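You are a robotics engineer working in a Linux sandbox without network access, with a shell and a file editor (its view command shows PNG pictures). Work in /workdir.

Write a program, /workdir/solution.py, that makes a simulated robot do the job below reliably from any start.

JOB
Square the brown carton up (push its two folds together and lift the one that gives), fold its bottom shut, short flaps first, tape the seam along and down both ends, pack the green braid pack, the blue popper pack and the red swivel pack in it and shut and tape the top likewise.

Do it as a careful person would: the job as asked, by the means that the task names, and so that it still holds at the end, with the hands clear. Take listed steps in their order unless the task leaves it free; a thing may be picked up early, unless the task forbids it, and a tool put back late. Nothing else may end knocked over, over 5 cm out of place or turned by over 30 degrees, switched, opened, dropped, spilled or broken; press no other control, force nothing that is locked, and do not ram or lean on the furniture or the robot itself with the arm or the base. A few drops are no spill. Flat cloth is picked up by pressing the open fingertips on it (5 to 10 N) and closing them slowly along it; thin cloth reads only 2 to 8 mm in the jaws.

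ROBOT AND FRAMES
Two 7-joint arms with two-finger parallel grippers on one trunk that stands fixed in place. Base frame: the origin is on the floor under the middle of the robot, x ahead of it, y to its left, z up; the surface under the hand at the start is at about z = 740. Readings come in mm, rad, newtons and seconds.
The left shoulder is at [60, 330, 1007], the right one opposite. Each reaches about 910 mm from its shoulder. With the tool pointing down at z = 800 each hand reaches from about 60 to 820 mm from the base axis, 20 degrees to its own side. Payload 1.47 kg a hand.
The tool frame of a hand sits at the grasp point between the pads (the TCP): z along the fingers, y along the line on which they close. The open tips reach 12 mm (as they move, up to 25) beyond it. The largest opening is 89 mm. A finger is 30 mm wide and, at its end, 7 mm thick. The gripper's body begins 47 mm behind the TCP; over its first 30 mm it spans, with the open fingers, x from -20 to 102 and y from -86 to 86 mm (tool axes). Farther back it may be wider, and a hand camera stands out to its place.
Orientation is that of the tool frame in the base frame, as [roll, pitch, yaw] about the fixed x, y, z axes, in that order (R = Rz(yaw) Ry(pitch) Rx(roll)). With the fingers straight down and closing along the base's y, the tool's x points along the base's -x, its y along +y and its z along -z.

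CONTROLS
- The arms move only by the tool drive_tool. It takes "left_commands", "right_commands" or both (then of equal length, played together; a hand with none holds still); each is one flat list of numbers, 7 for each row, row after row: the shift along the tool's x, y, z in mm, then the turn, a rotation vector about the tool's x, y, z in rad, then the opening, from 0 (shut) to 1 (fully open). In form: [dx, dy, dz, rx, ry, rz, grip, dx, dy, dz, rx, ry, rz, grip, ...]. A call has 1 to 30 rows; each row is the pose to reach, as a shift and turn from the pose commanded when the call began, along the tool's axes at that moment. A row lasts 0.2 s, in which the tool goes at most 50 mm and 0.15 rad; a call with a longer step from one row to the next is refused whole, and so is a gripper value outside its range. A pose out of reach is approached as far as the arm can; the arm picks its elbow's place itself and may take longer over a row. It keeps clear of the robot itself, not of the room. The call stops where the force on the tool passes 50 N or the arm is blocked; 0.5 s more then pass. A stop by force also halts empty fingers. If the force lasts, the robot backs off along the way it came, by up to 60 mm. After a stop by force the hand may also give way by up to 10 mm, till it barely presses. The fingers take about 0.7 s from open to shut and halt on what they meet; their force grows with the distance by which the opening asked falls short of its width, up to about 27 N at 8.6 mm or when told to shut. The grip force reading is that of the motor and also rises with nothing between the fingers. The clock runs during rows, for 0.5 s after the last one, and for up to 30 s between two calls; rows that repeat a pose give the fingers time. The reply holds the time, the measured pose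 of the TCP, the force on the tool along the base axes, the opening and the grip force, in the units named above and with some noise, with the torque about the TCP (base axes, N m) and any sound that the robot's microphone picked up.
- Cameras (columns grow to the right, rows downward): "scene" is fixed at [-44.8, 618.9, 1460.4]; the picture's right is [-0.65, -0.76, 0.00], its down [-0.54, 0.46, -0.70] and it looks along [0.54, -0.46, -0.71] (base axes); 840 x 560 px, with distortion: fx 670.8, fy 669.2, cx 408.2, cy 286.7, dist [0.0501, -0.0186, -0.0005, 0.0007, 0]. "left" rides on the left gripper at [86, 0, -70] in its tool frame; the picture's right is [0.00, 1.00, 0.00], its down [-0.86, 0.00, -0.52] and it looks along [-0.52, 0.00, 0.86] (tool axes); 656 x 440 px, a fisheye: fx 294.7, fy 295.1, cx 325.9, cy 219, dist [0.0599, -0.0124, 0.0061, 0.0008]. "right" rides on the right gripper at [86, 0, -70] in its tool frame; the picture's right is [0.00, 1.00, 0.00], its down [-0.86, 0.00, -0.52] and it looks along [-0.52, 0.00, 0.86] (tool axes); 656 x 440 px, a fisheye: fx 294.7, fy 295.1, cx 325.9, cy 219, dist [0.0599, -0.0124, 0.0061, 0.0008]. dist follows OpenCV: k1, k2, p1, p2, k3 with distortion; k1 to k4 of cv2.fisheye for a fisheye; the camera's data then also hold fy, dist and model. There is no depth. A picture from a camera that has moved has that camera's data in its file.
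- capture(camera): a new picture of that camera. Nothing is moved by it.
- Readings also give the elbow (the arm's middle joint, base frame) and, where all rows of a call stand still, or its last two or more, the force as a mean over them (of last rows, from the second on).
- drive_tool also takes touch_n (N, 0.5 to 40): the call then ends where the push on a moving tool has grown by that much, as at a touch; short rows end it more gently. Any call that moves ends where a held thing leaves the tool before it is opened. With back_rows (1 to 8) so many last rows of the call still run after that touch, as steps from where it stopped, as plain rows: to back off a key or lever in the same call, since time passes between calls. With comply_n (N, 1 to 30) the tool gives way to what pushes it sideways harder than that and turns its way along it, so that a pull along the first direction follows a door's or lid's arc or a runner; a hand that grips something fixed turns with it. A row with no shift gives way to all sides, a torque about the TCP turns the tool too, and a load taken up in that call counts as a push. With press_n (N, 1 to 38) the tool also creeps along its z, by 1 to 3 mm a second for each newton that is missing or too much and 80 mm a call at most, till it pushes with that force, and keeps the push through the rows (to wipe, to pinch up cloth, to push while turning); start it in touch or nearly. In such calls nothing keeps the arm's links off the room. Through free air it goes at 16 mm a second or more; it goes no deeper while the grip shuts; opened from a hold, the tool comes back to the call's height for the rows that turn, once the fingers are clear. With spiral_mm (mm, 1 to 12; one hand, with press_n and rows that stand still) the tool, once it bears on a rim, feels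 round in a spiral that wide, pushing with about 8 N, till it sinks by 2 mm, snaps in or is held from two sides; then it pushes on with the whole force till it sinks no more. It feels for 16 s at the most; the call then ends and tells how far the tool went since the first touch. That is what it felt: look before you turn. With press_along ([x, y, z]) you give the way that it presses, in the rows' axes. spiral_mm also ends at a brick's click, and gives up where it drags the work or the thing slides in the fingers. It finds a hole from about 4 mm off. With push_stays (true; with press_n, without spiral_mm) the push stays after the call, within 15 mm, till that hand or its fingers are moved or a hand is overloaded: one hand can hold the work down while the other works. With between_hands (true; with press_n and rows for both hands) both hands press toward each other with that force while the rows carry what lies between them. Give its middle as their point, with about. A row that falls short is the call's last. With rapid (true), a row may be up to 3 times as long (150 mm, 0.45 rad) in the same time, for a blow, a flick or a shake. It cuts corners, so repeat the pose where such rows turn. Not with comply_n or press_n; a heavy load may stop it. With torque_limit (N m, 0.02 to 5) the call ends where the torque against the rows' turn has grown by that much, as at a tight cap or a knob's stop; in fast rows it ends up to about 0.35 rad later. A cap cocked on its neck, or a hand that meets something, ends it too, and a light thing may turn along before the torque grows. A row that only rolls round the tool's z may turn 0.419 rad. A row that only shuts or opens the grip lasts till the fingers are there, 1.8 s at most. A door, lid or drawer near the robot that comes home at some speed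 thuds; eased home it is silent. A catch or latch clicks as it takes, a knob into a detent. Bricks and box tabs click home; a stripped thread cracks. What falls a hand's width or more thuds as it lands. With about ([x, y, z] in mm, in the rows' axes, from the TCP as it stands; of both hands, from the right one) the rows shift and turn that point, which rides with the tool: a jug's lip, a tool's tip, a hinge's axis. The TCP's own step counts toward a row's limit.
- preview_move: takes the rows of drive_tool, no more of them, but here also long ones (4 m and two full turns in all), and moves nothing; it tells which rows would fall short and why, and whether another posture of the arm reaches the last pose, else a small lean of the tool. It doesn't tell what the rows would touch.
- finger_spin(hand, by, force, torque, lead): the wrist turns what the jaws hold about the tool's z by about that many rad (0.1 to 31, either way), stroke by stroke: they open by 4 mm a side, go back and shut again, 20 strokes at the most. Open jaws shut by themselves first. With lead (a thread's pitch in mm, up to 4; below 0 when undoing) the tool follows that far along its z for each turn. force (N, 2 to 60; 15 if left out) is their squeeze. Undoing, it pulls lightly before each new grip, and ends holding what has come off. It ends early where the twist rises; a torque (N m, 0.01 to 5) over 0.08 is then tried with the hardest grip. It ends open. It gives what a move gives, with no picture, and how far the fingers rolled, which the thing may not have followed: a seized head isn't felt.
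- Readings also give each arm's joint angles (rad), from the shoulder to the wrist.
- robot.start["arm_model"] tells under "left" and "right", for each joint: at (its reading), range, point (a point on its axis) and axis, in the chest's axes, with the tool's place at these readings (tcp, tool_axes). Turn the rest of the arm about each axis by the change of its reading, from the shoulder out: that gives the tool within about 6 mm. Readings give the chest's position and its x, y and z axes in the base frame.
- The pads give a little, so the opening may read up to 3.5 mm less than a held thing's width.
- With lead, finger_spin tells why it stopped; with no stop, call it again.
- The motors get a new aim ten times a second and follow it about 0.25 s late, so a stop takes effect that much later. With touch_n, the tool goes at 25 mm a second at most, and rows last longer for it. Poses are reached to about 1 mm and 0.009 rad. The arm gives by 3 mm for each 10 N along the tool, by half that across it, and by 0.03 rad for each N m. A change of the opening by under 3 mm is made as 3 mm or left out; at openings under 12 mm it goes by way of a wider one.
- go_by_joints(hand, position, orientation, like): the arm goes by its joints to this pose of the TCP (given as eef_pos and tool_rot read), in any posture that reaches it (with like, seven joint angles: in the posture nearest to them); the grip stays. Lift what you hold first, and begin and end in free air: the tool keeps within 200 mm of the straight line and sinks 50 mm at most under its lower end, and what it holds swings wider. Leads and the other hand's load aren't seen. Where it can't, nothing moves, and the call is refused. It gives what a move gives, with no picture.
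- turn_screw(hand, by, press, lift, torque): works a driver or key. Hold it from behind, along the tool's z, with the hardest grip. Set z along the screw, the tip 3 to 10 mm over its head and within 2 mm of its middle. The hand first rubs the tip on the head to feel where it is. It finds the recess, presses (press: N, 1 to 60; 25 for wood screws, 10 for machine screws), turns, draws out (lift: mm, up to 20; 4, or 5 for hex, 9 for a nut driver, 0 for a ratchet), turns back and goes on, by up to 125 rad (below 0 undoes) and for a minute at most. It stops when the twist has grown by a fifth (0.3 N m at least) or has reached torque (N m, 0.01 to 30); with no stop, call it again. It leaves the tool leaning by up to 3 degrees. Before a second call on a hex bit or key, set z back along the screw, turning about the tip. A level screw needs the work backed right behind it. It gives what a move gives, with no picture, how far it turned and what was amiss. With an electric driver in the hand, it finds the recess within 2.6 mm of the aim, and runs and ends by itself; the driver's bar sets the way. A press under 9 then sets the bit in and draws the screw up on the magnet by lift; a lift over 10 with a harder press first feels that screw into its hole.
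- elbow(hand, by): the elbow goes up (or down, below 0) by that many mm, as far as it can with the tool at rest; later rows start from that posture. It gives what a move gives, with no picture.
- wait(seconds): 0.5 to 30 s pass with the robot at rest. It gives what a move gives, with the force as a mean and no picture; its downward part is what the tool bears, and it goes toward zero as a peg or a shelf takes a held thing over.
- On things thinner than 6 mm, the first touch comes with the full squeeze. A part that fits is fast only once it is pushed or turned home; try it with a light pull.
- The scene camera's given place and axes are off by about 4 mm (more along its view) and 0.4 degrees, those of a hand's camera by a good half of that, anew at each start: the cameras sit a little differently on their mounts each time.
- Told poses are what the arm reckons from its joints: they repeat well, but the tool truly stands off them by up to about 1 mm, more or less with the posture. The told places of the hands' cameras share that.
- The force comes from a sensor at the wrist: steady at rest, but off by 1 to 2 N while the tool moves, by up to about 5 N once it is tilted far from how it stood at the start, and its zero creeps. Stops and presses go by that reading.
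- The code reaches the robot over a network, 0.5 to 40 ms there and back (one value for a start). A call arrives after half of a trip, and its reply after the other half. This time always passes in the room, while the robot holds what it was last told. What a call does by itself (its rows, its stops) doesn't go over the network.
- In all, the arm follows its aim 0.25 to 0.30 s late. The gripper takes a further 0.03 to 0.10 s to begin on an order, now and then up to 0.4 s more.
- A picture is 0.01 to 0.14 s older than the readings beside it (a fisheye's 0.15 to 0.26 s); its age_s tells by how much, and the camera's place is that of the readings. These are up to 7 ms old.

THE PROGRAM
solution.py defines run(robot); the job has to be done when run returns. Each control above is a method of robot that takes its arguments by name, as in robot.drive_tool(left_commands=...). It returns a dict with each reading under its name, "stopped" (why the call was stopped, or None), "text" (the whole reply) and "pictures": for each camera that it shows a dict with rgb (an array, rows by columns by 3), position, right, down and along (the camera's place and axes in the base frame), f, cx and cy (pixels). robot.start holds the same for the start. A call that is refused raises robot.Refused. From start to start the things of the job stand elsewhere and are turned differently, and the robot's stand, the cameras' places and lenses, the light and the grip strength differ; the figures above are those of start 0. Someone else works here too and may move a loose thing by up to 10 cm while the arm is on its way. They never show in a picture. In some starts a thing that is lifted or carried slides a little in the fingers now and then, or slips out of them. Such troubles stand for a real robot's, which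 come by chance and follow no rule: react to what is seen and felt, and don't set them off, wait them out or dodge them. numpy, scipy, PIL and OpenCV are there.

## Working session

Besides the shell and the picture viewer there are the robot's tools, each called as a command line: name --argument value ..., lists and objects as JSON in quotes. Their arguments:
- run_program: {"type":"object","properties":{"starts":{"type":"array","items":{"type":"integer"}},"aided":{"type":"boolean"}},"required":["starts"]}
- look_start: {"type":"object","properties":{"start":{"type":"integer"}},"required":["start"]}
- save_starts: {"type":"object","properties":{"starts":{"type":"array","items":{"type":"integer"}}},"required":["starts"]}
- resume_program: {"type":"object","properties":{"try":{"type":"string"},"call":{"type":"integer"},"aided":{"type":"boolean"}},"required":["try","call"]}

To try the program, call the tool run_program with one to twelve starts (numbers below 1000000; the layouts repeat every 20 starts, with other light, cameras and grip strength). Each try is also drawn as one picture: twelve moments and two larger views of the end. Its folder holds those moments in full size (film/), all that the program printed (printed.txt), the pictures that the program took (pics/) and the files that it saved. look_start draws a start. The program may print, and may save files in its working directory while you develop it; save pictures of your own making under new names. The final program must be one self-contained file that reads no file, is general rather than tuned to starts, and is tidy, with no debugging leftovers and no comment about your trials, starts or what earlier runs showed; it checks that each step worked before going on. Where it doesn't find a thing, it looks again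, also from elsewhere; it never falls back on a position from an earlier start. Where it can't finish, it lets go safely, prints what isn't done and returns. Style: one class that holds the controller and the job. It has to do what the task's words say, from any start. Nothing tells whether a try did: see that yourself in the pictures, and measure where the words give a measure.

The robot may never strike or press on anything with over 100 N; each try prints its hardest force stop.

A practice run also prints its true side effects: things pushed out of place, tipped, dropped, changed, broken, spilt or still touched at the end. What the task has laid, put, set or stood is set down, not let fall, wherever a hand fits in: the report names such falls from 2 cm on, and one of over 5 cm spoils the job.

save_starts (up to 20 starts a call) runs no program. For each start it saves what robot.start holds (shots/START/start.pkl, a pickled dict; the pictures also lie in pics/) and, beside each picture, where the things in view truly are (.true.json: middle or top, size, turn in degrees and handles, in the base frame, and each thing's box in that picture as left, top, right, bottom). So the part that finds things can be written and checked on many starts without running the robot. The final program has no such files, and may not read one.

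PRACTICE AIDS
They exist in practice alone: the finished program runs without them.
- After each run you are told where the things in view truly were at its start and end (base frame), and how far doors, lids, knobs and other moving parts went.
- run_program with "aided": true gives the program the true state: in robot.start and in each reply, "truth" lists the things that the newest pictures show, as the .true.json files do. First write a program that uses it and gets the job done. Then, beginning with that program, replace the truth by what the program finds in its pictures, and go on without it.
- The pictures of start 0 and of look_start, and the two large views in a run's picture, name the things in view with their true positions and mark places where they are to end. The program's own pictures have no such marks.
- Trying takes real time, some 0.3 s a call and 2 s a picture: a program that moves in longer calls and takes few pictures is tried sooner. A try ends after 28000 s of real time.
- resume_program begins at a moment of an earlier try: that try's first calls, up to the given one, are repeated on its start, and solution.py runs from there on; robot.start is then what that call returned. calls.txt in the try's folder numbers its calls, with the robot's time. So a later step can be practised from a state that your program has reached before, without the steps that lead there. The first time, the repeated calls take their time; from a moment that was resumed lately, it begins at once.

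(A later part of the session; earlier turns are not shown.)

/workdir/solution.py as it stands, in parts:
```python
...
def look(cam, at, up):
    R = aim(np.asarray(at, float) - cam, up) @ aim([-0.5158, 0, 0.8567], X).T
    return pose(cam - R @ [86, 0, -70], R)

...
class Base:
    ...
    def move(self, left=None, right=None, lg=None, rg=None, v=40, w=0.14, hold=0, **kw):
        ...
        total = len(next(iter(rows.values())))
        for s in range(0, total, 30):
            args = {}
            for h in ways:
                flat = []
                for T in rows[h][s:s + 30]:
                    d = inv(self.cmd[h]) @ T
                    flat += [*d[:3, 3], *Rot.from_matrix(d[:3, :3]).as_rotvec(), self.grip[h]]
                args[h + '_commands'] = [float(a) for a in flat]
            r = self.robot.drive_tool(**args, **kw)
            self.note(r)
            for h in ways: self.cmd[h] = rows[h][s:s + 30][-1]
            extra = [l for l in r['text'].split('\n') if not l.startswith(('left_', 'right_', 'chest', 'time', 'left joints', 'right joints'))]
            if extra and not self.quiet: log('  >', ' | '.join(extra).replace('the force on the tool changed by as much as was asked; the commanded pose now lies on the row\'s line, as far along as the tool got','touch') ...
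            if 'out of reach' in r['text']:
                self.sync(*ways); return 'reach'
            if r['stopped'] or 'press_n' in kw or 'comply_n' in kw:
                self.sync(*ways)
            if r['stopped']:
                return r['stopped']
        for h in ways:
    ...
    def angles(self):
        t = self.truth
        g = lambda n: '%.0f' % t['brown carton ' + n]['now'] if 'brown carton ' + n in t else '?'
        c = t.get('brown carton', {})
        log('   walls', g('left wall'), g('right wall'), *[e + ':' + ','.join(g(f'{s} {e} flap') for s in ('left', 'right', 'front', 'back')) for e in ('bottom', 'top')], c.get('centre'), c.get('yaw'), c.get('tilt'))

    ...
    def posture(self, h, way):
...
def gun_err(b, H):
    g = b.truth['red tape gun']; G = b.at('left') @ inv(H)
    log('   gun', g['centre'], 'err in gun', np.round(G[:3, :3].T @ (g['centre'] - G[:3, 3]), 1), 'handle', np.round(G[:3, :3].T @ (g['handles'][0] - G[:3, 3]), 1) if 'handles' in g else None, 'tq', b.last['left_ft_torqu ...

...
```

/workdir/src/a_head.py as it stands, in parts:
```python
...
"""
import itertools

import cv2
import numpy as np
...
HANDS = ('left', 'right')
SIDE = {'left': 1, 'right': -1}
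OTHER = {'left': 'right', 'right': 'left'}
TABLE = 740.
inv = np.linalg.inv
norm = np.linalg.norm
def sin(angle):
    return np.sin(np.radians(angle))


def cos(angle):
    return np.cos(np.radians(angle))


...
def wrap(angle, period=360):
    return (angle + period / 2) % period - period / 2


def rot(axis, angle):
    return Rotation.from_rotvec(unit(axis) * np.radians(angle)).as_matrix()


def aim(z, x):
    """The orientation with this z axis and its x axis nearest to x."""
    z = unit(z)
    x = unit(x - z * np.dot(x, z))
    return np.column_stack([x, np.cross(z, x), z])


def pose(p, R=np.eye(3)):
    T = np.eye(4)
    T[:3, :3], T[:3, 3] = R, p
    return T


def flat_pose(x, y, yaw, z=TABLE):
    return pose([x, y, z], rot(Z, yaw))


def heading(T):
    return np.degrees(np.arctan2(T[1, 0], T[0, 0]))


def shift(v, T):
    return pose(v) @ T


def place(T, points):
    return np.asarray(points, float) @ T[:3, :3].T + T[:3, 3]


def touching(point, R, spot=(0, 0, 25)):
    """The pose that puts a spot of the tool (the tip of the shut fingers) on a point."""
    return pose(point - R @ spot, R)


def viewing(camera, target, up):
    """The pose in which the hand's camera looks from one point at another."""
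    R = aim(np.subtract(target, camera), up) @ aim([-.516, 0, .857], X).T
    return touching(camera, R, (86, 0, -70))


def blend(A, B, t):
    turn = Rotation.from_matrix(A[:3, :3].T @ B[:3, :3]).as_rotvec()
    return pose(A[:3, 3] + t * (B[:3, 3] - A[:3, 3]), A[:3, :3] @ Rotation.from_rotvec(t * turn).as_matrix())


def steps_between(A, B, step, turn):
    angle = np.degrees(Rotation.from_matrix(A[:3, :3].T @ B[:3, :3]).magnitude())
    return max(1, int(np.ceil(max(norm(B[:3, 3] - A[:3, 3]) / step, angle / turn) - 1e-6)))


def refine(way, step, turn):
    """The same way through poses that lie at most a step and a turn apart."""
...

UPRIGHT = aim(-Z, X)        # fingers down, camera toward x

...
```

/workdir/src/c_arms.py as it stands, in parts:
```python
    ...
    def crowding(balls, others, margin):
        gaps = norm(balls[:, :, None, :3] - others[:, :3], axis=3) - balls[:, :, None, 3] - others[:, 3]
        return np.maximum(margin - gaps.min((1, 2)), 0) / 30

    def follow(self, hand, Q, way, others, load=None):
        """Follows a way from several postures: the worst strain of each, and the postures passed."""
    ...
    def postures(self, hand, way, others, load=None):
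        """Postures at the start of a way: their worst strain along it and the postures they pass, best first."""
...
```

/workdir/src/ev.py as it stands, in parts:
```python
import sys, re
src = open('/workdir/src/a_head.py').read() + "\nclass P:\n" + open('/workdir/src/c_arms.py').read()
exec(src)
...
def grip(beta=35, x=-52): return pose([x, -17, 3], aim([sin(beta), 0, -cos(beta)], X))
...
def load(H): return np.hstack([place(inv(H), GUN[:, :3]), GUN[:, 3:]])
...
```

View /workdir/start0/pics/000_scene.png

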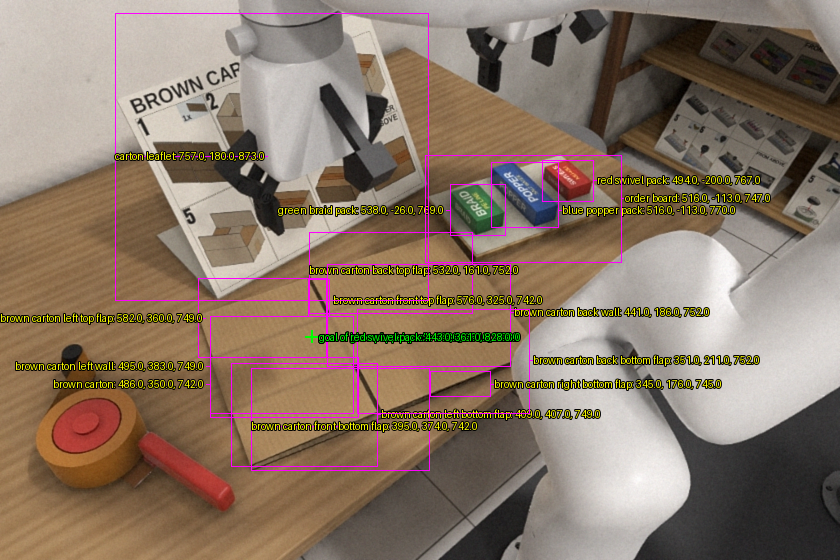

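```bash
cd /workdir; ls runs/021_start14 runs/021_start14/* | head -60; python3 - <<'E'
import pickle,glob
for f in sorted(glob.glob('/workdir/runs/021_start14/p*.pkl'))[:1]:
    d=pickle.load(open(f,'rb'))
    for t in d['truth']: print(t)
    print({k:(v if k!='rgb' else v.shape) for k,v in d['pic'].items()})
E
cat dev/e12.py
```

```text
runs/021_start14/calls.txt
runs/021_start14/film.png
runs/021_start14/log.txt
runs/021_start14/p01_left_.pkl
runs/021_start14/p02_left_.pkl
runs/021_start14/p03_left_.pkl
runs/021_start14/p04_left_.pkl
runs/021_start14/p05_left_.pkl
runs/021_start14/p06_left_.pkl
runs/021_start14/p07_right_.pkl
runs/021_start14/printed.txt
runs/021_start14/solution.py

runs/021_start14:
calls.txt
film
film.png
log.txt
p01_left_.pkl
p02_left_.pkl
p03_left_.pkl
p04_left_.pkl
p05_left_.pkl
p06_left_.pkl
p07_right_.pkl
pics
printed.txt
solution.py

runs/021_start14/film:
00_0s.png
01_0s.png
02_6s.png
03_6s.png
04_11s.png
05_11s.png
06_19s.png
07_19s.png
08_26s.png
09_26s.png
10_28s.png
11_28s.png

runs/021_start14/pics:
000_left.json
000_left.png
000_right.json
000_right.png
000_scene.json
000_scene.png
006_left.json
006_left.png
008_left.json
008_left.png
010_left.json
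010_left.png
013_left.json
013_left.png
015_left.json
015_left.png
{'name': 'brown carton', 'centre': [615.0, 285.0, 742.0], 'size': [240.0, 101.0, 4.0], 'yaw': -90.0, 'tilt': 0, 'foot_top_z': [740.0, 743.0]}
{'name': 'green braid pack', 'centre': [609.0, -109.0, 769.0], 'size': [85.0, 52.0, 30.0], 'yaw': -8.0, 'tilt': 0, 'foot_top_z': [754.0, 784.0]}
{'name': 'brown carton inside', 'top': [570.0, 285.0, 828.0], 'size': [228.0, 158.0], 'yaw': -90.0}
{'name': 'blue popper pack', 'centre': [597.0, -198.0, 770.0], 'size': [135.0, 42.0, 32.0], 'yaw': -8.0, 'tilt': 0, 'foot_top_z': [754.0, 786.0]}
{'name': 'red swivel pack', 'centre': [585.0, -287.0, 767.0], 'size': [72.0, 48.0, 26.0], 'yaw': -8.0, 'tilt': 0, 'foot_top_z': [754.0, 780.0]}
{'name': 'order board', 'centre': [597.0, -198.0, 747.0], 'size': [170.0, 280.0, 14.0], 'yaw': -8.0, 'tilt': 0, 'foot_top_z': [740.0, 754.0]}
{'name': 'brown carton right bottom flap', 'centre': [525.0, 80.0, 745.0], 'handles': [[490.0, 107.0, 744.0]], 'moves': 'turns', 'axis': [0.0, 1.0, -0.03], 'pivot': [568.0, 80.0, 745.0], 'now': -0.0, 'shut_open': [90.0, 0.0]}
{'name': 'brown carton back bottom flap', 'centre': [521.0, 115.0, 752.0], 'handles': [[486.0, 76.0, 752.0]], 'moves': 'turns', 'axis': [0.0, -1.0, 0.0], 'pivot': [564.0, 115.0, 752.0], 'now': 0.0, 'shut_open': [90.0, 0.0]}
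{'name': 'brown carton back wall', 'centre': [615.0, 115.0, 752.0], 'moves': 'turns', 'axis': [-1.0, 0.0, 0.0], 'pivot': [615.0, -5.0, 750.0], 'now': 178.0, 'shut_open': [90.0, 0.0]}
{'name': 'brown carton front bottom flap', 'centre': [521.0, 285.0, 742.0], 'handles': [[486.0, 324.0, 742.0]], 'moves': 'turns', 'axis': [0.0, 1.0, 0.0], 'pivot': [564.0, 285.0, 742.0], 'now': 0.0, 'shut_open': [90.0, 0.0]}
{'name': 'brown carton left bottom flap', 'centre': [525.0, 320.0, 749.0], 'handles': [[490.0, 293.0, 750.0]], 'moves': 'turns', 'axis': [0.0, -1.0, 0.03], 'pivot': [568.0, 320.0, 749.0], 'now': 0.0, 'shut_open': [90.0, 0.0]}
{'name': 'brown carton back top flap', 'centre': [709.0, 115.0, 752.0], 'handles': [[744.0, 115.0, 752.0]], 'moves': 'turns', 'axis': [0.0, 1.0, 0.0], 'pivot': [666.0, 115.0, 752.0], 'now': 0.0, 'shut_open': [90.0, 0.0]}
{'name': 'brown carton left wall', 'centre': [615.0, 320.0, 749.0], 'moves': 'turns', 'axis': [-1.0, 0.0, 0.0], 'pivot': [615.0, 235.0, 750.0], 'now': 2.0, 'shut_open': [90.0, 0.0]}
{'position': array([ 479.1,  229.8, 1070.9]), 'right': array([ 1.0e+00, -1.0e-04,  1.1e-03]), 'down': array([-0.0011,  0.0037,  1.    ]), 'along': array([-1.0e-04, -1.0e+00,  3.7e-03]), 'f': 294.7, 'cx': 325.9, 'cy': 219.0, 'fy': 295.1, 'dist': array([ 0.0599, -0.0124,  0.0061,  0.0008]), 'model': 'fisheye', 'age_s': 0.182, 'rgb': (440, 656, 3)}

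def run(robot):
    b = Base(robot)
    b.jump('right', pose([480, -120, 1000], aim(-Z, -Y)))
    b.jump('left', look(np.array([480, 230, 1070.]), [480, -120, 1070], -Z))
    for g in (0, .62, 1):
        b.move(rg=g, hold=2); b.snap('left')
    b.move(right=pose([480, -120, 1000], FAR)); b.snap('left')
    b.move(rg=0, hold=2); b.snap('left')
    # overview pictures for the vision work
    b.move(lg=1, rg=1)
    b.jump('right', pose([420, -250, 1150], FAR))
    b.jump('left', look(np.array([480, 300, 1300.]), [500, 300, 740], X)); b.snap('left'); b.joints()
    b.jump('right', look(np.array([480, -150, 1300.]), [500, -150, 740], X)); b.snap('right'); b.joints()
```

```bash
cd /workdir/dev; python3 tools.py 2 6 7; cat ../runs/021_start14/log.txt; cat ../shots/0/pics/000_scene.true.json | python3 -c "
import json,sys
d=json.load(sys.stdin)
for t in (d if isinstance(d,list) else d.get('things',d)):
    if 'flap' not in t['name']: print(t)"; cat ../runs/009_start17/log.txt | cut -c1-200 | tail -50
```

```text
jump right cost 0.00 [55, -1, -28, 113, -1, 68, 117] [55, -1, -28, 113, -1, 68, 117]
jump left cost 0.00 [71, -24, -59, 123, 42, 62, 84] [71, -24, -59, 123, 42, 62, 84]
jump right cost 0.00 [38, -20, -19, 106, -7, 94, 19] [38, -20, -19, 106, -7, 94, 19]
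jump left cost 0.00 [65, -52, -30, 124, -45, 78, 40] [65, -52, -30, 124, -45, 78, 40]
   q [65, -52, -30, 124, -45, 78, 39] [37, -20, -19, 106, -6, 93, 19]
jump right cost 0.00 [33, -30, 0, 119, -19, 63, 38] [33, -30, 0, 119, -19, 63, 38]
   q [65, -52, -30, 124, -45, 78, 39] [31, -30, 2, 119, -19, 64, 37]
{'name': 'brown carton', 'centre': [486.0, 350.0, 742.0], 'size': [240.0, 101.0, 4.0], 'yaw': -105.0, 'tilt': 0, 'foot_top_z': [740.0, 743.0], 'box': [210, 357, 358, 417]}
{'name': 'green braid pack', 'centre': [538.0, -26.0, 769.0], 'size': [85.0, 52.0, 30.0], 'yaw': -14.0, 'tilt': 0, 'foot_top_z': [754.0, 784.0], 'box': [450, 184, 505, 235]}
{'name': 'brown carton inside', 'top': [443.0, 361.0, 828.0], 'size': [228.0, 158.0], 'yaw': -105.0}
{'name': 'blue popper pack', 'centre': [516.0, -113.0, 770.0], 'size': [135.0, 42.0, 32.0], 'yaw': -14.0, 'tilt': 0, 'foot_top_z': [754.0, 786.0], 'box': [491, 162, 558, 227]}
{'name': 'red swivel pack', 'centre': [494.0, -200.0, 767.0], 'size': [72.0, 48.0, 26.0], 'yaw': -14.0, 'tilt': 0, 'foot_top_z': [754.0, 780.0], 'box': [542, 160, 593, 201]}
{'name': 'order board', 'centre': [516.0, -113.0, 747.0], 'size': [170.0, 280.0, 14.0], 'yaw': -14.0, 'tilt': 0, 'foot_top_z': [740.0, 754.0], 'box': [425, 155, 621, 262]}
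{'name': 'brown carton left wall', 'centre': [495.0, 383.0, 749.0], 'moves': 'turns', 'axis': [-0.96, 0.26, 0.0], 'pivot': [473.0, 301.0, 750.0], 'now': 2.0, 'shut_open': [90.0, 0.0], 'box': [210, 316, 353, 413]}
{'name': 'brown carton back wall', 'centre': [441.0, 186.0, 752.0], 'moves': 'turns', 'axis': [-0.96, 0.26, 0.0], 'pivot': [409.0, 70.0, 750.0], 'now': 178.0, 'shut_open': [90.0, 0.0], 'box': [327, 264, 510, 366]}
{'name': 'carton leaflet', 'centre': [757.0, 180.0, 873.0], 'size': [420.0, 193.0, 265.0], 'yaw': -89.0, 'tilt': 0, 'foot_top_z': [740.0, 1005.0], 'box': [115, 13, 428, 300]}
   walls 94 94 bottom:-0,-0,0,0 top:-0,-0,0,0 [475.0, 83.0, 742.0] -82.0 0
 t=27.1 L p[438, 354, 962] f[-0.2, -0.6, 0.3] o0.0 g22 R p[494, -38, 930] f[0.4, -0.4, 8.9] o0.0 g23
90 t=28.7 L p[438, 354, 962] f[0.0, -0.7, 0.3] o0.0 g22 R p[496, -48, 930] f[-3.5, -1.1, 15.5] o0.0 g23
   walls 90 90 bottom:-0,-0,0,0 top:-0,-0,0,0 [475.0, 83.0, 742.0] -82.0 0
80 t=30.8 L p[438, 354, 962] f[0.1, -0.4, 0.2] o0.0 g23 R p[500, -78, 927] f[-3.3, -3.7, 15.6] o0.0 g22
   walls 80 80 bottom:-0,-0,0,0 top:-0,-0,0,0 [476.0, 83.0, 742.0] -82.0 0
90 t=32.9 L p[438, 354, 962] f[0.1, -0.3, 0.4] o0.0 g23 R p[496, -48, 930] f[-1.6, -1.5, 14.9] o0.0 g22
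   walls 90 90 bottom:-0,-0,0,0 top:-0,-0,0,0 [476.0, 83.0, 742.0] -82.0 0
100 t=35.0 L p[438, 354, 962] f[0.1, -0.4, 0.3] o0.0 g22 R p[492, -18, 928] f[-0.1, 1.2, 14.1] o0.0 g23
   walls 100 100 bottom:-0,-0,0,0 top:-0,-0,0,0 [476.0, 83.0, 742.0] -82.0 0
110 t=37.2 L p[438, 354, 962] f[0.2, -0.4, 0.3] o0.0 g22 R p[487, 12, 920] f[0.9, 3.9, 13.3] o0.0 g22
   walls 111 111 bottom:-0,-0,0,0 top:-0,-0,0,0 [476.0, 83.0, 742.0] -82.0 0
120 t=39.3 L p[438, 354, 961] f[0.1, -0.4, 0.3] o0.0 g22 R p[482, 34, 898] f[-0.1, 1.3, 3.1] o0.0 g22
   walls 127 127 bottom:-0,-0,0,0 top:-0,-0,0,0 [475.0, 66.0, 742.0] -82.0 0
130 t=41.4 L p[438, 354, 962] f[0.0, -0.6, 0.3] o0.0 g22 R p[480, 56, 883] f[-0.1, -2.7, 7.0] o0.0 g23
   walls 135 135 bottom:-0,-0,0,0 top:-0,-0,0,0 [476.0, 71.0, 742.0] -82.0 0
  OFF right 17.8
140 t=43.5 L p[437, 353, 962] f[0.1, -0.5, 0.1] o0.0 g22 R p[482, 76, 882] f[-4.0, -13.3, 33.8] o0.0 g23
   walls 135 135 bottom:-0,-0,0,0 top:-0,-0,0,0 [479.0, 91.0, 742.0] -83.0 0
  OFF right 7.6
130 t=45.6 L p[438, 353, 961] f[0.1, -0.5, 0.3] o0.0 g22 R p[479, 57, 879] f[-0.2, -0.4, 0.5] o0.0 g23
   walls 132 132 bottom:-0,-0,0,0 top:-0,-0,0,0 [476.0, 88.0, 742.0] -83.0 0
  OFF right 8.0
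120 t=47.8 L p[438, 353, 961] f[0.2, -0.5, 0.4] o0.0 g22 R p[483, 33, 896] f[0.2, -0.2, 0.3] o0.0 g22
   walls 121 121 bottom:-0,-0,0,0 top:-0,-0,0,0 [476.0, 88.0, 742.0] -83.0 0
  OFF right 7.7
110 t=49.9 L p[438, 353, 961] f[0.4, -0.4, 0.2] o0.0 g22 R p[486, 7, 909] f[0.0, -0.2, 0.0] o0.0 g23
   walls 110 110 bottom:-0,-0,0,0 top:-0,-0,0,0 [476.0, 88.0, 742.0] -83.0 0
  OFF right 7.8
100 t=52.0 L p[438, 353, 961] f[0.2, -0.3, 0.3] o0.0 g22 R p[490, -22, 916] f[0.0, 0.0, 0.2] o0.0 g22
   walls 100 100 bottom:-0,-0,0,0 top:-0,-0,0,0 [476.0, 88.0, 742.0] -83.0 0
  OFF right 7.2
90 t=54.1 L p[438, 353, 961] f[0.3, -0.4, 0.3] o0.0 g22 R p[494, -50, 919] f[0.0, -0.1, 0.2] o0.0 g22
   walls 89 89 bottom:-0,-0,0,0 top:-0,-0,0,0 [476.0, 88.0, 742.0] -83.0 0
  OFF right 6.9
90 t=57.1 L p[438, 353, 961] f[0.3, -0.4, 0.2] o0.0 g22 R p[495, -60, 969] f[0.1, 0.2, 0.1] o0.0 g23
   walls 89 89 bottom:-0,-0,0,0 top:-0,-0,0,0 [476.0, 88.0, 742.0] -83.0 0
   walls 89 89 bottom:-0,-0,0,0 top:-0,-0,0,0 [476.0, 88.0, 742.0] -83.0 0
```

View /workdir/tmp/a.png

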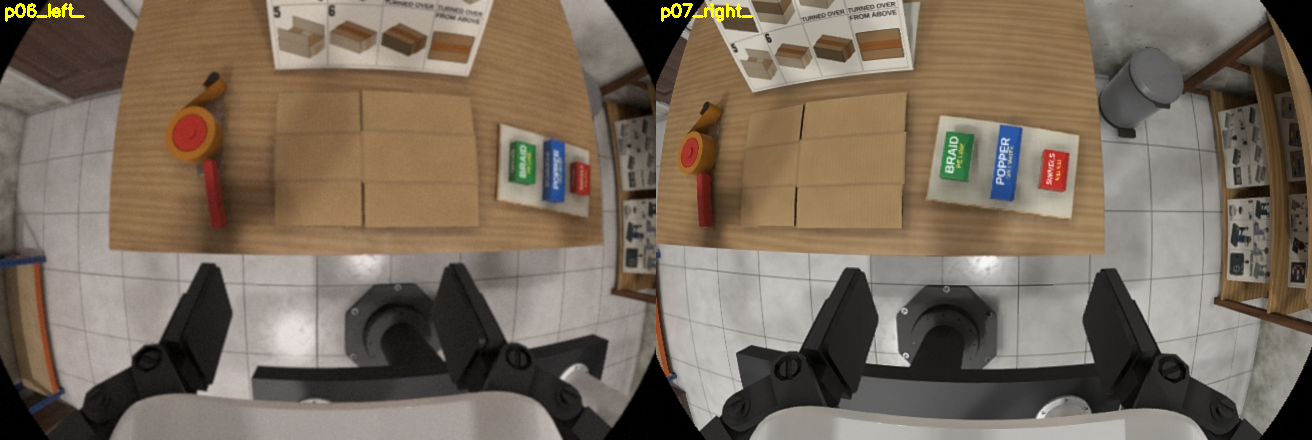

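```bash
cd /workdir/runs; grep -h '  >' */log.txt | sed 's/[0-9.]\+/N/g' | cut -c1-250 | sort | uniq -c | sort -rn | head -20; head -24 008_start17/log.txt | cut -c1-150; head -30 010_start17/log.txt | cut -c1-170; head -5 010_start17/calls.txt | cut -c1-200; cat ../dev/ev2.py ../src/ev2.py 2>/dev/null | head -40
```

```text
     11   > heard: rip
      9   > stops so far: N, the hardest at N N | stopped in row N (left hand): the force on the tool passed its limit at N N (the readings are from after the stop); the commanded pose is now the measured one
      3   > left OOR: row N (row N: joint N at its end (N is at the shoulder); short by N mm and N rad)
      3   > heard: snap
      2   > stopped in row N (right hand): touch
      2   > stopped in row N (left hand): touch
      1   > stops so far: N, the hardest at N N | stopped in row N (right hand): the force on the tool passed its limit at N N (the readings are from after the stop); the commanded pose is now the measured one
      1   > stops so far: N, the hardest at N N
      1   > stopped in row N (right hand): the held thing left the tool; the commanded pose is now the measured one
      1   > right OOR: row N (row N: the arm is stretched; short by N mm and N rad)
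      1   > left OOR: row N (row N: joint N at its end (N is at the shoulder); short by N mm and N rad) | stopped in row N (left hand): the held thing left the tool; the commanded pose is now the measured one
      1   > heard: rip | stopped in row N (left hand): touch
2 t=12.1 L p[442, 321, 766] f[-1.8, 8.0, 1.9] o0.0 g22 R p[502, -103, 768] f[0.5, -7.0, 1.6] o0.0 g23
   walls 2 2 bottom:0,-0,0,0 top:0,?,0,0 [459.0, 197.0, 742.0] -82.0 0
  OFF left 6.6
  OFF right 8.8
6 t=13.2 L p[442, 320, 766] f[-2.5, 12.0, 2.0] o0.0 g22 R p[502, -103, 777] f[1.8, -12.2, -0.3] o0.0 g22
   walls 2 2 bottom:0,-0,0,0 top:0,?,0,0 [459.0, 196.0, 744.0] -82.0 1
  OFF left 10.0
  OFF right 13.6
10 t=14.3 L p[442, 320, 767] f[-3.2, 20.2, 2.4] o0.0 g22 R p[503, -102, 789] f[2.8, -18.7, 1.3] o0.0 g23
   walls 9 9 bottom:-0,-0,0,-0 top:-0,?,0,-0 [459.0, 196.0, 742.0] -82.0 0
  OFF left 9.0
  OFF right 10.7
15 t=15.4 L p[442, 318, 767] f[-2.8, 16.8, 2.1] o0.0 g22 R p[502, -101, 804] f[2.2, -14.9, 1.9] o0.0 g22
   walls 14 14 bottom:-0,-0,0,-0 top:-0,?,0,-0 [460.0, 194.0, 742.0] -82.0 0
  OFF left 8.4
  OFF right 9.0
25 t=17.0 L p[443, 312, 767] f[-3.5, 16.1, 4.5] o0.0 g22 R p[502, -98, 832] f[1.7, -13.6, 3.4] o0.0 g22
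   walls 24 24 bottom:-0,-0,0,-0 top:-0,?,0,-0 [461.0, 187.0, 742.0] -82.0 0
  OFF left 6.7
  OFF right 7.4
35 t=18.5 L p[445, 304, 767] f[-1.6, 12.7, 0.5] o0.0 g22 R p[502, -93, 858] f[2.0, -10.9, 4.9] o0.0 g23
   walls 35 35 bottom:-0,-0,0,-0 top:-0,?,0,-0 [462.0, 177.0, 742.0] -82.0 0
  OFF right 6.3
50 t=20.2 L p[448, 285, 766] f[-1.8, 9.3, -1.3] o0.0 g22 R p[501, -87, 891] f[0.9, -8.5, 7.0] o0.0 g23
   walls 89 89 bottom:-0,-0,?,0 top:-0,-0,0,0 [476.0, 88.0, 742.0] -83.0 0
 t=62.6 L p[438, 354, 961] f[0.3, -0.4, 0.4] o0.0 g23 R p[495, -60, 969] f[0.1, 0.1, 0.0] o0.0 g23
   q [-23, -15, 0, 154, 81, 66, 174] [100, -58, -85, 148, 22, 5, -143]
beside t=75.9 L p[457, 257, 826] f[-0.5, -0.6, 0.5] o61.9 g0 R p[498, -80, 827] f[0.1, 3.4, -2.2] o61.9 g0
touch t=77.2 L p[460, 236, 826] f[-0.9, 6.6, 0.6] o62.3 g1 R p[498, -59, 827] f[1.2, -3.4, -1.4] o62.3 g1
  OFF left 8.1
  OFF right 9.3
squeeze t=78.6 L p[461, 235, 826] f[-2.2, 12.2, 1.2] o63.3 g3 R p[500, -59, 826] f[1.6, -9.6, -2.0] o63.3 g3
  OFF left 7.6
  OFF right 10.1
up t=80.3 L p[461, 235, 913] f[-2.1, 12.9, -0.2] o63.3 g3 R p[500, -59, 913] f[2.0, -10.3, -2.6] o63.6 g3
   walls 89 89 bottom:-0,-0,?,0 top:-0,-0,0,0 [479.0, 90.0, 828.0] -82.0 0
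  > left OOR: row 2 (row 2: joint 7 at its end (1 is at the shoulder); short by 0.0 mm and 0.175 rad)
turned t=81.8 L p[461, 235, 913] f[-1.8, 13.0, -0.3] o62.9 g5 R p[500, -59, 913] f[2.2, -10.5, -2.3] o63.3 g4
   q [-16, -11, 5, 155, 91, 57, 176] [115, -52, -92, 142, 25, 6, -130]
   walls 89 89 bottom:-0,-0,0,0 top:-0,-0,0,0 [461.0, 87.0, 830.0] -83.0 13
  > left OOR: row 1 (row 1: joint 7 at its end (1 is at the shoulder); short by 4.0 mm and 0.14 rad) | stopped in row 2 (left hand): the held thing left the tool; the com
down t=83.2 L p[461, 236, 913] f[-0.6, 3.4, 0.0] o61.2 g1 R p[499, -60, 909] f[1.1, -1.6, -2.4] o62.3 g1
  > left OOR: row 1 (row 1: joint 7 at its end (1 is at the shoulder); short by 3.0 mm and 0.105 rad)
  > left OOR: row 1 (row 1: joint 7 at its end (1 is at the shoulder); short by 5.0 mm and 0.14 rad)
off t=85.4 L p[461, 235, 913] f[0.0, -0.6, 0.4] o61.2 g0 R p[497, -62, 902] f[0.6, 2.1, -1.5] o61.9 g0
   walls 89 89 bottom:-0,-0,0,0 top:-0,-0,1,0 [419.0, 80.0, 810.0] -83.0 31
brown carton [418.0, 80.0, 801.0] None None
brown carton right wall [471.0, -38.0, 878.0] [433.0, -39.0, 802.0] [-0.89, -0.1, 0.45]
brown carton back wall [495.0, 87.0, 956.0] [508.0, -33.0, 954.0] [-0.89, -0.1, 0.45]
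brown carton right bottom flap [391.0, -47.0, 918.0] [429.0, -43.0, 899.0] [-0.44, -0.04, -0.89]
brown carton right top flap [551.0, -28.0, 838.0] [512.0, -33.0, 857.0] [0.44, 0.04, 0.89]
brown carton back bottom flap [412.0, 77.0, 998.0] [450.0, 81.0, 979.0] [0.12, -0.99, 0.0]
brown carton back top flap [578.0, 97.0, 914.0] [540.0, 92.0, 934.0] [-0.12, 0.99, 0.0]
brown carton left wall [442.0, 204.0, 879.0] [480.0, 206.0, 955.0] [-0.89, -0.1, 0.45]
1 4.0 s go_by_joints
2 7.8 s go_by_joints
3 9.3 s drive_tool
4 10.4 s drive_tool
5 11.4 s drive_tool
from ev import *
def clamp(C, s, a, z, gam=35):
    Ra = rot(Y, a); R = Ra @ aim([0, -s * cos(gam), -sin(gam)], -Z)
    return C @ touching(np.array([0, s * 122, z]), R, (-15, 0, 21))
for c in ((450, 50), (400, 110), (440, 200), (500, 190), (550, 140)):
    for phi in (50, 60, 70):
        top = 928
        C = flat_pose(*c, phi - 90, top); H = grip()
        U = lambda *a: C @ gun_at(*a) @ H
        first = [U(-160, 30, 90), U(-134, -45, 90), U(-134, 12, 90), U(-90, 12, 90)]
        rest = [U(60, 12, 55), U(134, 12, 42), U(134, -45, 42), U(215, -20, 42)]
        cost, Qs = p.postures('left', first + rest, NONE, load(H))
        n = len(refine(first, 45, 10))
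        sweep = p.balls('left', Qs[0][:n], load(H)).reshape(-1, 4)
        r = [(round(p.postures('right', [C @ holder(0, y, g, l)], sweep)[0][0], 1), y, g, l) for y in (20, 50) for g in (20, 30) for l in (35, 50)]
        C0 = flat_pose(*c, phi - 90)
        qt = [round(p.postures(h, [clamp(C0, SIDE[h], a0, z) for a0, z in ((-45, 50), (-45, 175), (0, 175), (45, 175), (45, 50))], NONE)[0][0], 1) for h in HANDS]
        pk = round(p.postures('right', [C0 @ pose([-23, 43, z], UPRIGHT) for z in (270, 44)], NONE)[0][0], 1)
        print(c, phi, 'L %.1f' % cost[0], 'H1', sorted(r)[:2], 'turn', qt, 'pack', pk, flush=True)
```

```bash
cd /workdir; python3 - <<'E'
import pickle,numpy as np
for s in range(20):
    d=pickle.load(open(f'shots/{s}/start.pkl','rb'))
    print(s,d['left_eef_pos'],d['right_eef_pos'],d['chest position'],np.round(d['left_tool_rot'],1))
print(d.keys())
E
grep -h -A14 "^0 " runs/020_start17/log.txt | head -5; cut -c1-140 runs/019_start17/log.txt | head -70
```

```text
0 [393.5, 360.6, 1075.8] [462.8, 9.0, 1059.0] [-0.0, 0.0, 1007.1] [-3.1  0.  -3.1]
1 [438.4, 148.3, 987.9] [429.5, -173.2, 1057.0] [0.1, -0.1, 1007.1] [ 3.1  0.  -3.1]
2 [456.0, 242.0, 1019.2] [440.5, -141.8, 1060.1] [-0.1, 0.2, 1007.0] [-3.1  0.  -3.1]
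3 [419.5, 196.1, 1068.8] [370.9, -124.8, 1077.6] [0.1, -0.0, 1007.1] [-3.1 -0.  -3.1]
4 [482.6, 153.6, 977.7] [480.7, -255.3, 982.8] [0.2, -0.1, 1007.2] [-3.1  0.  -3.1]
5 [429.8, 170.8, 1004.3] [465.9, -280.1, 1023.7] [0.3, 0.1, 1006.9] [-3.1 -0.  -3.1]
6 [399.5, 234.1, 1080.0] [453.0, -94.5, 1026.0] [-0.0, -0.0, 1007.0] [3.1 0.  3.1]
7 [418.4, 317.3, 1067.8] [386.0, -64.6, 1073.8] [-0.1, -0.1, 1006.9] [ 3.1  0.  -3.1]
8 [397.7, 236.6, 1055.6] [460.6, -45.0, 1015.4] [-0.1, 0.0, 1007.1] [ 3.1  0.  -3.1]
9 [427.1, 178.4, 1048.1] [547.8, -190.5, 981.9] [-0.1, -0.1, 1007.1] [3.1 0.  3.1]
10 [424.4, 183.3, 1070.6] [427.0, -179.8, 1059.6] [-0.0, -0.0, 1007.1] [3.1 0.  3.1]
11 [470.6, 368.9, 1007.9] [456.1, -77.8, 1000.5] [-0.1, 0.1, 1007.1] [3.1 0.  3.1]
12 [413.9, 206.4, 1030.5] [363.6, -145.1, 1080.7] [0.1, -0.1, 1007.0] [-3.1  0.  -3.1]
13 [414.4, 206.1, 1085.4] [437.3, -152.0, 987.6] [0.0, -0.2, 1007.0] [ 3.1  0.  -3.1]
14 [471.6, 255.0, 1011.7] [442.6, -134.7, 1041.2] [-0.1, 0.0, 1007.0] [-3.1  0.   3.1]
15 [379.6, 95.1, 1060.9] [522.1, -311.1, 986.6] [0.0, 0.0, 1007.1] [3.1 0.  3.1]
16 [444.8, 295.4, 982.6] [386.3, -562.3, 1069.5] [0.1, -0.0, 1006.9] [ 3.1  0.  -3.1]
17 [425.1, 183.2, 1072.0] [416.1, -202.8, 1013.6] [0.2, -0.0, 1006.9] [-3.1  0.   3.1]
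18 [381.8, 261.6, 1060.8] [487.3, -84.6, 1037.1] [0.1, 0.0, 1007.0] [-3.1  0.   3.1]
19 [380.3, 263.7, 1085.6] [447.6, -117.3, 1048.2] [-0.1, 0.1, 1007.0] [-3.1 -0.  -3.1]
dict_keys(['stopped', 'text', 'time', 'left_eef_pos', 'left_tool_rot', 'left_ft_force', 'left_ft_torque', 'left_opening', 'left_gripper_force', 'left_joint angles', 'left_elbow', 'right_eef_pos', 'right_tool_rot', 'right_ft_force', 'right_ft_torque', 'right_opening', 'right_gripper_force', 'right_joint angles', 'right_elbow', 'chest position', 'chest axes', 'pictures', 'arm_model'])
0 t=115.1 L p[470, 150, 938] f[0.5, 1.1, 4.8] o0.0 g22 R p[487, 25, 938] f[0.2, -0.7, 4.2] o0.0 g22
   walls 89 89 bottom:53,53,0,0 top:-0,-0,1,0 [391.0, 78.0, 876.0] -82.0 90
   walls 89 89 bottom:113,113,0,0 top:-0,-0,0,0 [392.0, 79.0, 876.0] -82.0 90
0 t=121.1 L p[470, 152, 932] f[0.0, 0.4, 5.1] o0.0 g22 R p[487, 24, 932] f[0.6, 0.0, 4.5] o0.0 g22
   walls 89 89 bottom:58,58,0,0 top:-0,-0,1,0 [391.0, 78.0, 876.0] -82.0 90
 t=241.7 L p[411, 381, 1246] f[-0.1, 0.0, -3.6] o22.0 g27 R p[484, 20, 954] f[-0.5, 0.2, 10.4] o58.3 g2
   walls 88 88 bottom:90,90,90,90 top:-0,-0,1,? [383.0, 75.0, 876.0] -79.0 90
   q [30, -96, -72, 171, -78, 28, -115] [31, 9, -1, 113, 37, 52, 87]
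140 [ 0.1  0.3 -0.1] [ -0.3 141.1 -12.3]
137 [-0.1  0.2  0.1] [ -0.2 137.3 -12.4]
135 [0.3 2.2 0.9] [  0.3 137.2 -13.2]
134 [0.4 2.7 0.9] [  0.4 137.1 -13.2]
  > heard: rip
133 [0.2 4.  1.2] [  0.2 136.5 -13.7]
132 [0.3 4.7 1.2] [  0.5 136.6 -13.8]
131 [-0.1  5.8  1.9] [  0.4 136.3 -13.7]
130 [0.1 6.1 1.7] [  0.2 135.7 -14.4]
128 [-0.   7.6  2.5] [  0.7 134.6 -14.5]
126 [0.1 8.3 2.7] [  1.1 133.5 -14.2]
  > heard: rip
-22 [-0.3  7.   2.5] [  1.3 133.6 -24.2]
-32 [0.3 6.9 2.2] [  1.6 133.7 -34.6]
  > heard: rip
-42 [0.1 7.5 2.7] [  1.5 133.7 -43.9]
-52 [0.4 6.1 2. ] [  1.7 133.6 -54.6]
-62 [-0.1  7.3  2.8] [  1.9 133.8 -64.2]
-72 [-0.7  7.1  2.2] [  2.3 133.4 -75. ]
-82 [0.5 6.3 2. ] [  2.4 133.7 -84.9]
   walls 88 88 bottom:90,90,90,90 top:-0,-0,0,? [384.0, 74.0, 876.0] -79.0 90
45 [0.1 8.  2.2] [  2.6 135.7 -81.6]
52 [-0.9  7.4  3.4] [  2.3 134.9 -80.6]
150 [0.2 0.3 0. ] [  0.5 149.9 -81.9]
170 [-0.1  0.1  0.3] [  0.7 170.2 -81.7]
190 [-0.2  0.1 -0.1] [  0.9 189.7 -82. ]
  > heard: snap
210 [ 0.   0.  -0.1] [  0.6 210.4 -82.5]
16 [0.2 0.1 0.1] [ 0.4 15.9 16.4]
14 [0.  0.1 0.1] [ 0.5 15.3 14.5]
13 [0.  0.  0.1] [-0.2 15.2 13.2]
12 [0.  0.2 1.1] [ 0.7 14.6 13. ]
11 [0.  0.1 2.4] [ 0.7 14.4 12.9]
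  > heard: rip
10 [0.1 0.6 4.6] [ 0.8 14.  12.5]
8 [0.3 0.8 6.5] [ 0.4 13.6 12. ]
  > heard: rip
6 [0.  1.1 8. ] [ 0.2 12.4 11.7]
5 [-0.2  1.2  8.3] [-0.5  2.6 11.3]
  > heard: rip
-5 [0.  0.8 7.5] [-0.2 -7.6 11.6]
-15 [0.2 1.2 8.1] [  0.2 -17.8  11.3]
  > heard: rip
-25 [0.1 1.  7.4] [  0.2 -27.5  11.4]
  > heard: snap
away [ 0.  -0.3 -0.1] [3.000e-01 3.005e+02 1.494e+02]
  > stopped in row 3 (right hand): the held thing left the tool; the commanded pose is now the measured one
   walls 88 88 bottom:90,90,90,90 top:-0,-0,2,? [383.0, 64.0, 876.0] -77.0 90
  > right OOR: row 7 (row 7: the arm is stretched; short by 8.0 mm and 0.052 rad)
   walls 88 88 bottom:90,90,90,90 top:-0,-0,2,? [383.0, 64.0, 876.0] -77.0 90
```

```bash
cd /workdir/src; df -h /workdir | tail -1; grep -h -B0 "heard" ../runs/019_start17/log.txt | head -1; python3 - <<'E'
s=open('a_head.py').read()
s=s.replace("import itertools\n","import itertools\nimport re\n")
s=s[:s.index("UPRIGHT = aim")]
s+='''def carried(T, balls):
    return np.hstack([place(T, balls[:, :3]), balls[:, 3:]])


UPRIGHT = aim(-Z, X)        # fingers down, camera toward x
NOTHING = np.zeros((0, 4))

# Balls (x, y, z, radius) that fill the gripper, in the tool frame.
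GRIPPER_BALLS = np.array([[0, 0, -247, 50], [0, 0, -185, 42], [0, 0, -120, 48], [0, 28, -70, 32], [0, -28, -70, 32],
                          [90, 0, -82, 20], [-42, 0, -99, 22], [0, 0, -15, 20]], float)

# The flat carton: its frame lies under the middle of its lower long wall, y along the walls.
LEFT_FOLD, RIGHT_FOLD, FLAT_DEPTH = 120., -289., 135.5
# The squared carton, from its middle: x across the seam, y along it, z toward the top.
HALF_WIDTH, HALF_LENGTH, HALF_HEIGHT = 88.3, 123.3, 52.3
SHORT_HINGE, SHORT_FLAP = np.array([0, 120., 46.5]), 85.
LONG_HINGE, LONG_FLAP = np.array([86., 0, 50.5]), 86.
MIDDLE_HEIGHT = {0: 52.3, 90: 88., 180: 136., 270: 88.}     # over the table, by its roll about the seam's axis
TAPING_YAW = -30.

# The tape gun as it lies: x from the handle to the head, z up from its middle plane.
GUN_HEIGHT = 29.
ROLLER, ROLLER_RADIUS = np.array([142., -50, 0]), 12.5
GUN_GRASP = pose([-52, -17, 3], aim([sin(35), 0, -cos(35)], X))
GUN_BALLS = np.array([[142, -50, 0, 26], [100, -30, 0, 30], [36, 11, 0, 58], [-50, -17, 0, 20], [-95, -17, 0, 20],
                      [-138, -17, 0, 20]], float)

BOARD, BOARD_SIZE = TABLE + 14, (170, 280)
PACKS = {'green': (85, 52, 30), 'blue': (135, 42, 32), 'red': (72, 48, 26)}
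'''
open('a_head.py','w').write(s)
E
cat > b_motion.py <<'E'


class CartonPacker:
    """The controller of both arms and the job. A step that fails raises RuntimeError."""

    def __init__(self, robot):
        self.robot = robot
        self.state = dict(robot.start)
        self.arm_model = robot.start['arm_model']
        self.chest = np.array(robot.start['chest position'], float)
        self.aimed = {hand: self.at(hand) for hand in HANDS}
        self.grip = {hand: 1. for hand in HANDS}
        self.load = {hand: None for hand in HANDS}      # balls that fill what a hand holds
        self.heard = ''
        self.table_edge = self.spot = None
        self.flat = self.box = None                     # poses on the table
        self.roll, self.shear = 90, 0.
        self.flaps = {end: np.zeros(4) for end in (-1, 1)}      # bottom and top: two short flaps, two long ones
        self.gun = self.gun_home = self.gun_grasp = None
        self.packs = {}

    # ------------------------------------------------------------------ readings and moves

    def call(self, control, **arguments):
        reply = getattr(self.robot, control)(**arguments)
        self.state.update(reply)
        self.heard += ' '.join(re.findall('heard:.*', reply['text']))
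        return reply

    def at(self, hand):
        return pose(self.state[hand + '_eef_pos'], Rotation.from_euler('xyz', self.state[hand + '_tool_rot']).as_matrix())

    def joints(self, hand):
        return np.array(self.state[hand + '_joint angles'], float)

    def force(self, hand):
        return np.array(self.state[hand + '_ft_force'], float)

    def drive(self, ways, step=40, turn=8, rest=0, **options):
        """Moves hands together, each through its poses. Gives True if a touch ended the move."""
        hands, rows = list(ways), []
        ways = [[self.aimed[hand], *np.reshape(ways[hand], (-1, 4, 4))] for hand in hands]
        for legs in zip(*[zip(way, way[1:]) for way in ways]):
            n = max(steps_between(A, B, step, turn) for A, B in legs)
            rows += [[blend(A, B, k / n) for A, B in legs] for k in range(1, n + 1)]
        rows += rows[-1:] * rest
        while rows:
            commands = {hand + '_commands': [] for hand in hands}
            for row, (i, hand) in itertools.product(rows[:30], enumerate(hands)):
                T = inv(self.aimed[hand]) @ row[i]
                commands[hand + '_commands'] += [*T[:3, 3].tolist(), *Rotation.from_matrix(T[:3, :3]).as_rotvec().tolist(),
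                                                 float(self.grip[hand])]
            reply = self.call('drive_tool', **commands, **options)
            stop = reply['stopped'] or ('out of reach' if 'out of reach' in reply['text'] else '')
            if not stop:
                self.aimed.update(zip(hands, rows[:30][-1]))
                rows = rows[30:]
                continue
            self.aimed.update({hand: self.at(hand) for hand in hands})
            if 'as much as was asked' in reply['text']:
                return True
            if 'left the tool' not in stop or any(self.load[hand] is not None for hand in hands):
                raise RuntimeError('a move was stopped: ' + stop)
            nearest = np.argmin([norm(row[0][:3, 3] - self.aimed[hands[0]][:3, 3]) for row in rows[:30]])
            rows = rows[min(nearest + 1, len(rows) - 1):]
            return self.drive({hand: [row[i] for row in rows] for i, hand in enumerate(hands)}, step, turn, **options)
        return False

    def nudge(self, hand, by, **options):
        return self.drive({hand: shift(by, self.aimed[hand])}, **options)

    def set_grip(self, **openings):
        self.grip.update(openings)
        self.drive({hand: self.aimed[hand] for hand in openings}, rest=1)

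    def pushing(self, hand, direction, zero):
        return (zero - self.force(hand)) @ direction

    def push(self, hand, direction, force, reach, zero=None):
        """Goes on along a direction until the hand pushes with a force. Gives False if it meets nothing."""
        zero = self.force(hand) if zero is None else zero
        end = shift(reach * direction, self.aimed[hand])
        if self.pushing(hand, direction, zero) < 2:
            self.drive({hand: end}, step=2.5, touch_n=2.5)
        for _ in range(12):
            missing = force - self.pushing(hand, direction, zero)
            if abs(missing) < .8 + force / 20:
                return True
            if (self.at(hand) - end)[:3, 3] @ direction > -.5 and missing > 0:
                return False
            self.nudge(hand, np.clip(.6 * missing, -6, 6) * direction, step=3, rest=1)
        return False

    def travel(self, hand, way, obstacles=NOTHING):
        """Brings a hand through free air to the start of a way, in a posture that suits the whole way."""
        here, load, other = self.joints(hand)[None], self.load[hand], OTHER[hand]
        around = self.balls(other, self.joints(other)[None], self.load[other])[0]
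        others, room = np.vstack([around, obstacles]), np.vstack([around, self.room()])
        self.aimed[hand] = self.at(hand)
        cost, passed = self.follow(hand, here, [self.aimed[hand], way[0]], room, load)
        direct = max(cost[0], self.follow(hand, passed[:, -1], way, others, load)[0][0])
        if direct > .9:
            costs, passed = self.postures(hand, way, others, load)
            targets = passed[:, 0]
            swings = np.max([self.crowding(self.balls(hand, here + t * (targets - here), load), room, 30)
                             for t in np.linspace(.1, .9, 9)], 0)
            for k in np.argsort(costs + swings + .03 * np.abs(targets - here).sum(1))[:6]:
                if costs[k] + swings[k] < direct - .3 and self.swing(hand, way[0], targets[k]):
                    return
        self.drive({hand: way[0]})

    def swing(self, hand, T, posture):
        """Goes to a pose by the joints. Gives False if the robot finds no way."""
        try:
            reply = self.call('go_by_joints', hand=hand, position=T[:3, 3].tolist(), like=posture.tolist(),
                              orientation=Rotation.from_matrix(T[:3, :3]).as_euler('xyz').tolist())
        except self.robot.Refused:
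            return False
        self.aimed[hand] = self.at(hand)
        if reply['stopped']:
            raise RuntimeError('a move was stopped: ' + reply['stopped'])
        return True

    def room(self):
        """Balls that fill the carton and the tape gun where they stand."""
        balls = [NOTHING]
        if self.box is not None:
            top = self.carton_top() - TABLE
            corners = itertools.product((-45, 45), (-80, 0, 80), (top - 45, top - 130), (60,))
            balls.append(carried(self.box, np.array(list(corners))))
        if self.gun is not None:
            balls.append(carried(self.gun, GUN_BALLS))
        return np.vstack(balls)

    def approach(self, plan, look):
        """Brings the hands to the start of their planned ways and looks again, until the thing has stayed where it was."""
        for _ in range(4):
            for hand, way in plan().items():
                self.travel(hand, way)
            if look() < 12:
                return plan()
        raise RuntimeError('a thing is not where it was seen')
E
cat > e_job.py <<'E'

    # ------------------------------------------------------------------ squaring

    def survey(self):
        """Finds the things on the table and chooses the spot to work at."""
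        for hand, y in (('right', -150), ('left', 300)):
            self.nudge(hand, (1120 - self.at(hand)[2, 3]) * Z)
            self.travel(hand, [viewing([480, y, 1300], [500, y, TABLE], X)])
        self.find_things()
        self.choose_spot()

    def choose_spot(self):
        middle = place(self.flat, [0, (LEFT_FOLD + RIGHT_FOLD) / 2, 0])
        self.spot = np.array([max(self.table_edge + 135, min(middle[0] - 30, 450)),
                              np.clip(110, middle[1] - 50, middle[1] + 20)])

    def make_room(self):
        """Draws the flat carton away from the board if a finger wouldn't fit between them."""
        for _ in range(3):
            short = 36 - self.gap_to_board()
            if short < 4:
                return
            middle = (LEFT_FOLD + RIGHT_FOLD) / 2

            def plan():
                return {'left': [self.flat @ touching([0, middle + y, z], UPRIGHT, (0, 0, 12))
                                 for y, z in ((0, 200), (0, 25), (short, 25), (short, 200))]}
            way = self.approach(plan, self.find_flat)['left']
            self.drive({'left': way[1]})
            if not self.push('left', -Z, 10, 25):
                raise RuntimeError('the flat carton was not felt')
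            self.nudge('left', self.flat[:3, 1] * (short + 3), step=5)
            self.drive({'left': way[2:]}, step=20)
            self.find_flat()
        raise RuntimeError('no room beside the flat carton')

    def square(self):
        self.make_room()
        self.raise_walls()
        for hold in (6, 20, 30):
            self.set_creases(hold)
            self.watch()
            if self.shear > -3:
                break
        if abs(self.shear) > 8:
            raise RuntimeError('the carton does not stay square')

    def raise_walls(self):
        """Pushes the two folds together and lifts the right one till the walls stand; then the left hand holds them."""
        def blocker(out, up=0, tilt=0):
            return self.flat @ touching([0, LEFT_FOLD + 8 - tilt / 12 + out, 1.5 + tilt / 12 + up], rot(X, -tilt) @ UPRIGHT)

        def lifter(out, up=0, angle=2):
            return self.flat @ touching([0, RIGHT_FOLD + 163 - 171 * cos(angle) - out,
                                         2.5 + 171 * (sin(angle) - sin(2)) - angle / 9 + up], UPRIGHT)

        # The walls' angle, the squeeze and how far the carton has slid to the right.
        stages = ((2, 8, 0), (6, 16, 0), (10, 22, 0), (15, 18, 3), (25, 12, 10), (35, 8, 20), (50, 5, 45), (65, 3, 75),
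                  (80, 2, 100), (90, 2, 110))

        def plan():
            return {'right': [lifter(9, 170), lifter(9, 12)] + [lifter(slid - lead / 2, 0, a) for a, lead, slid in stages],
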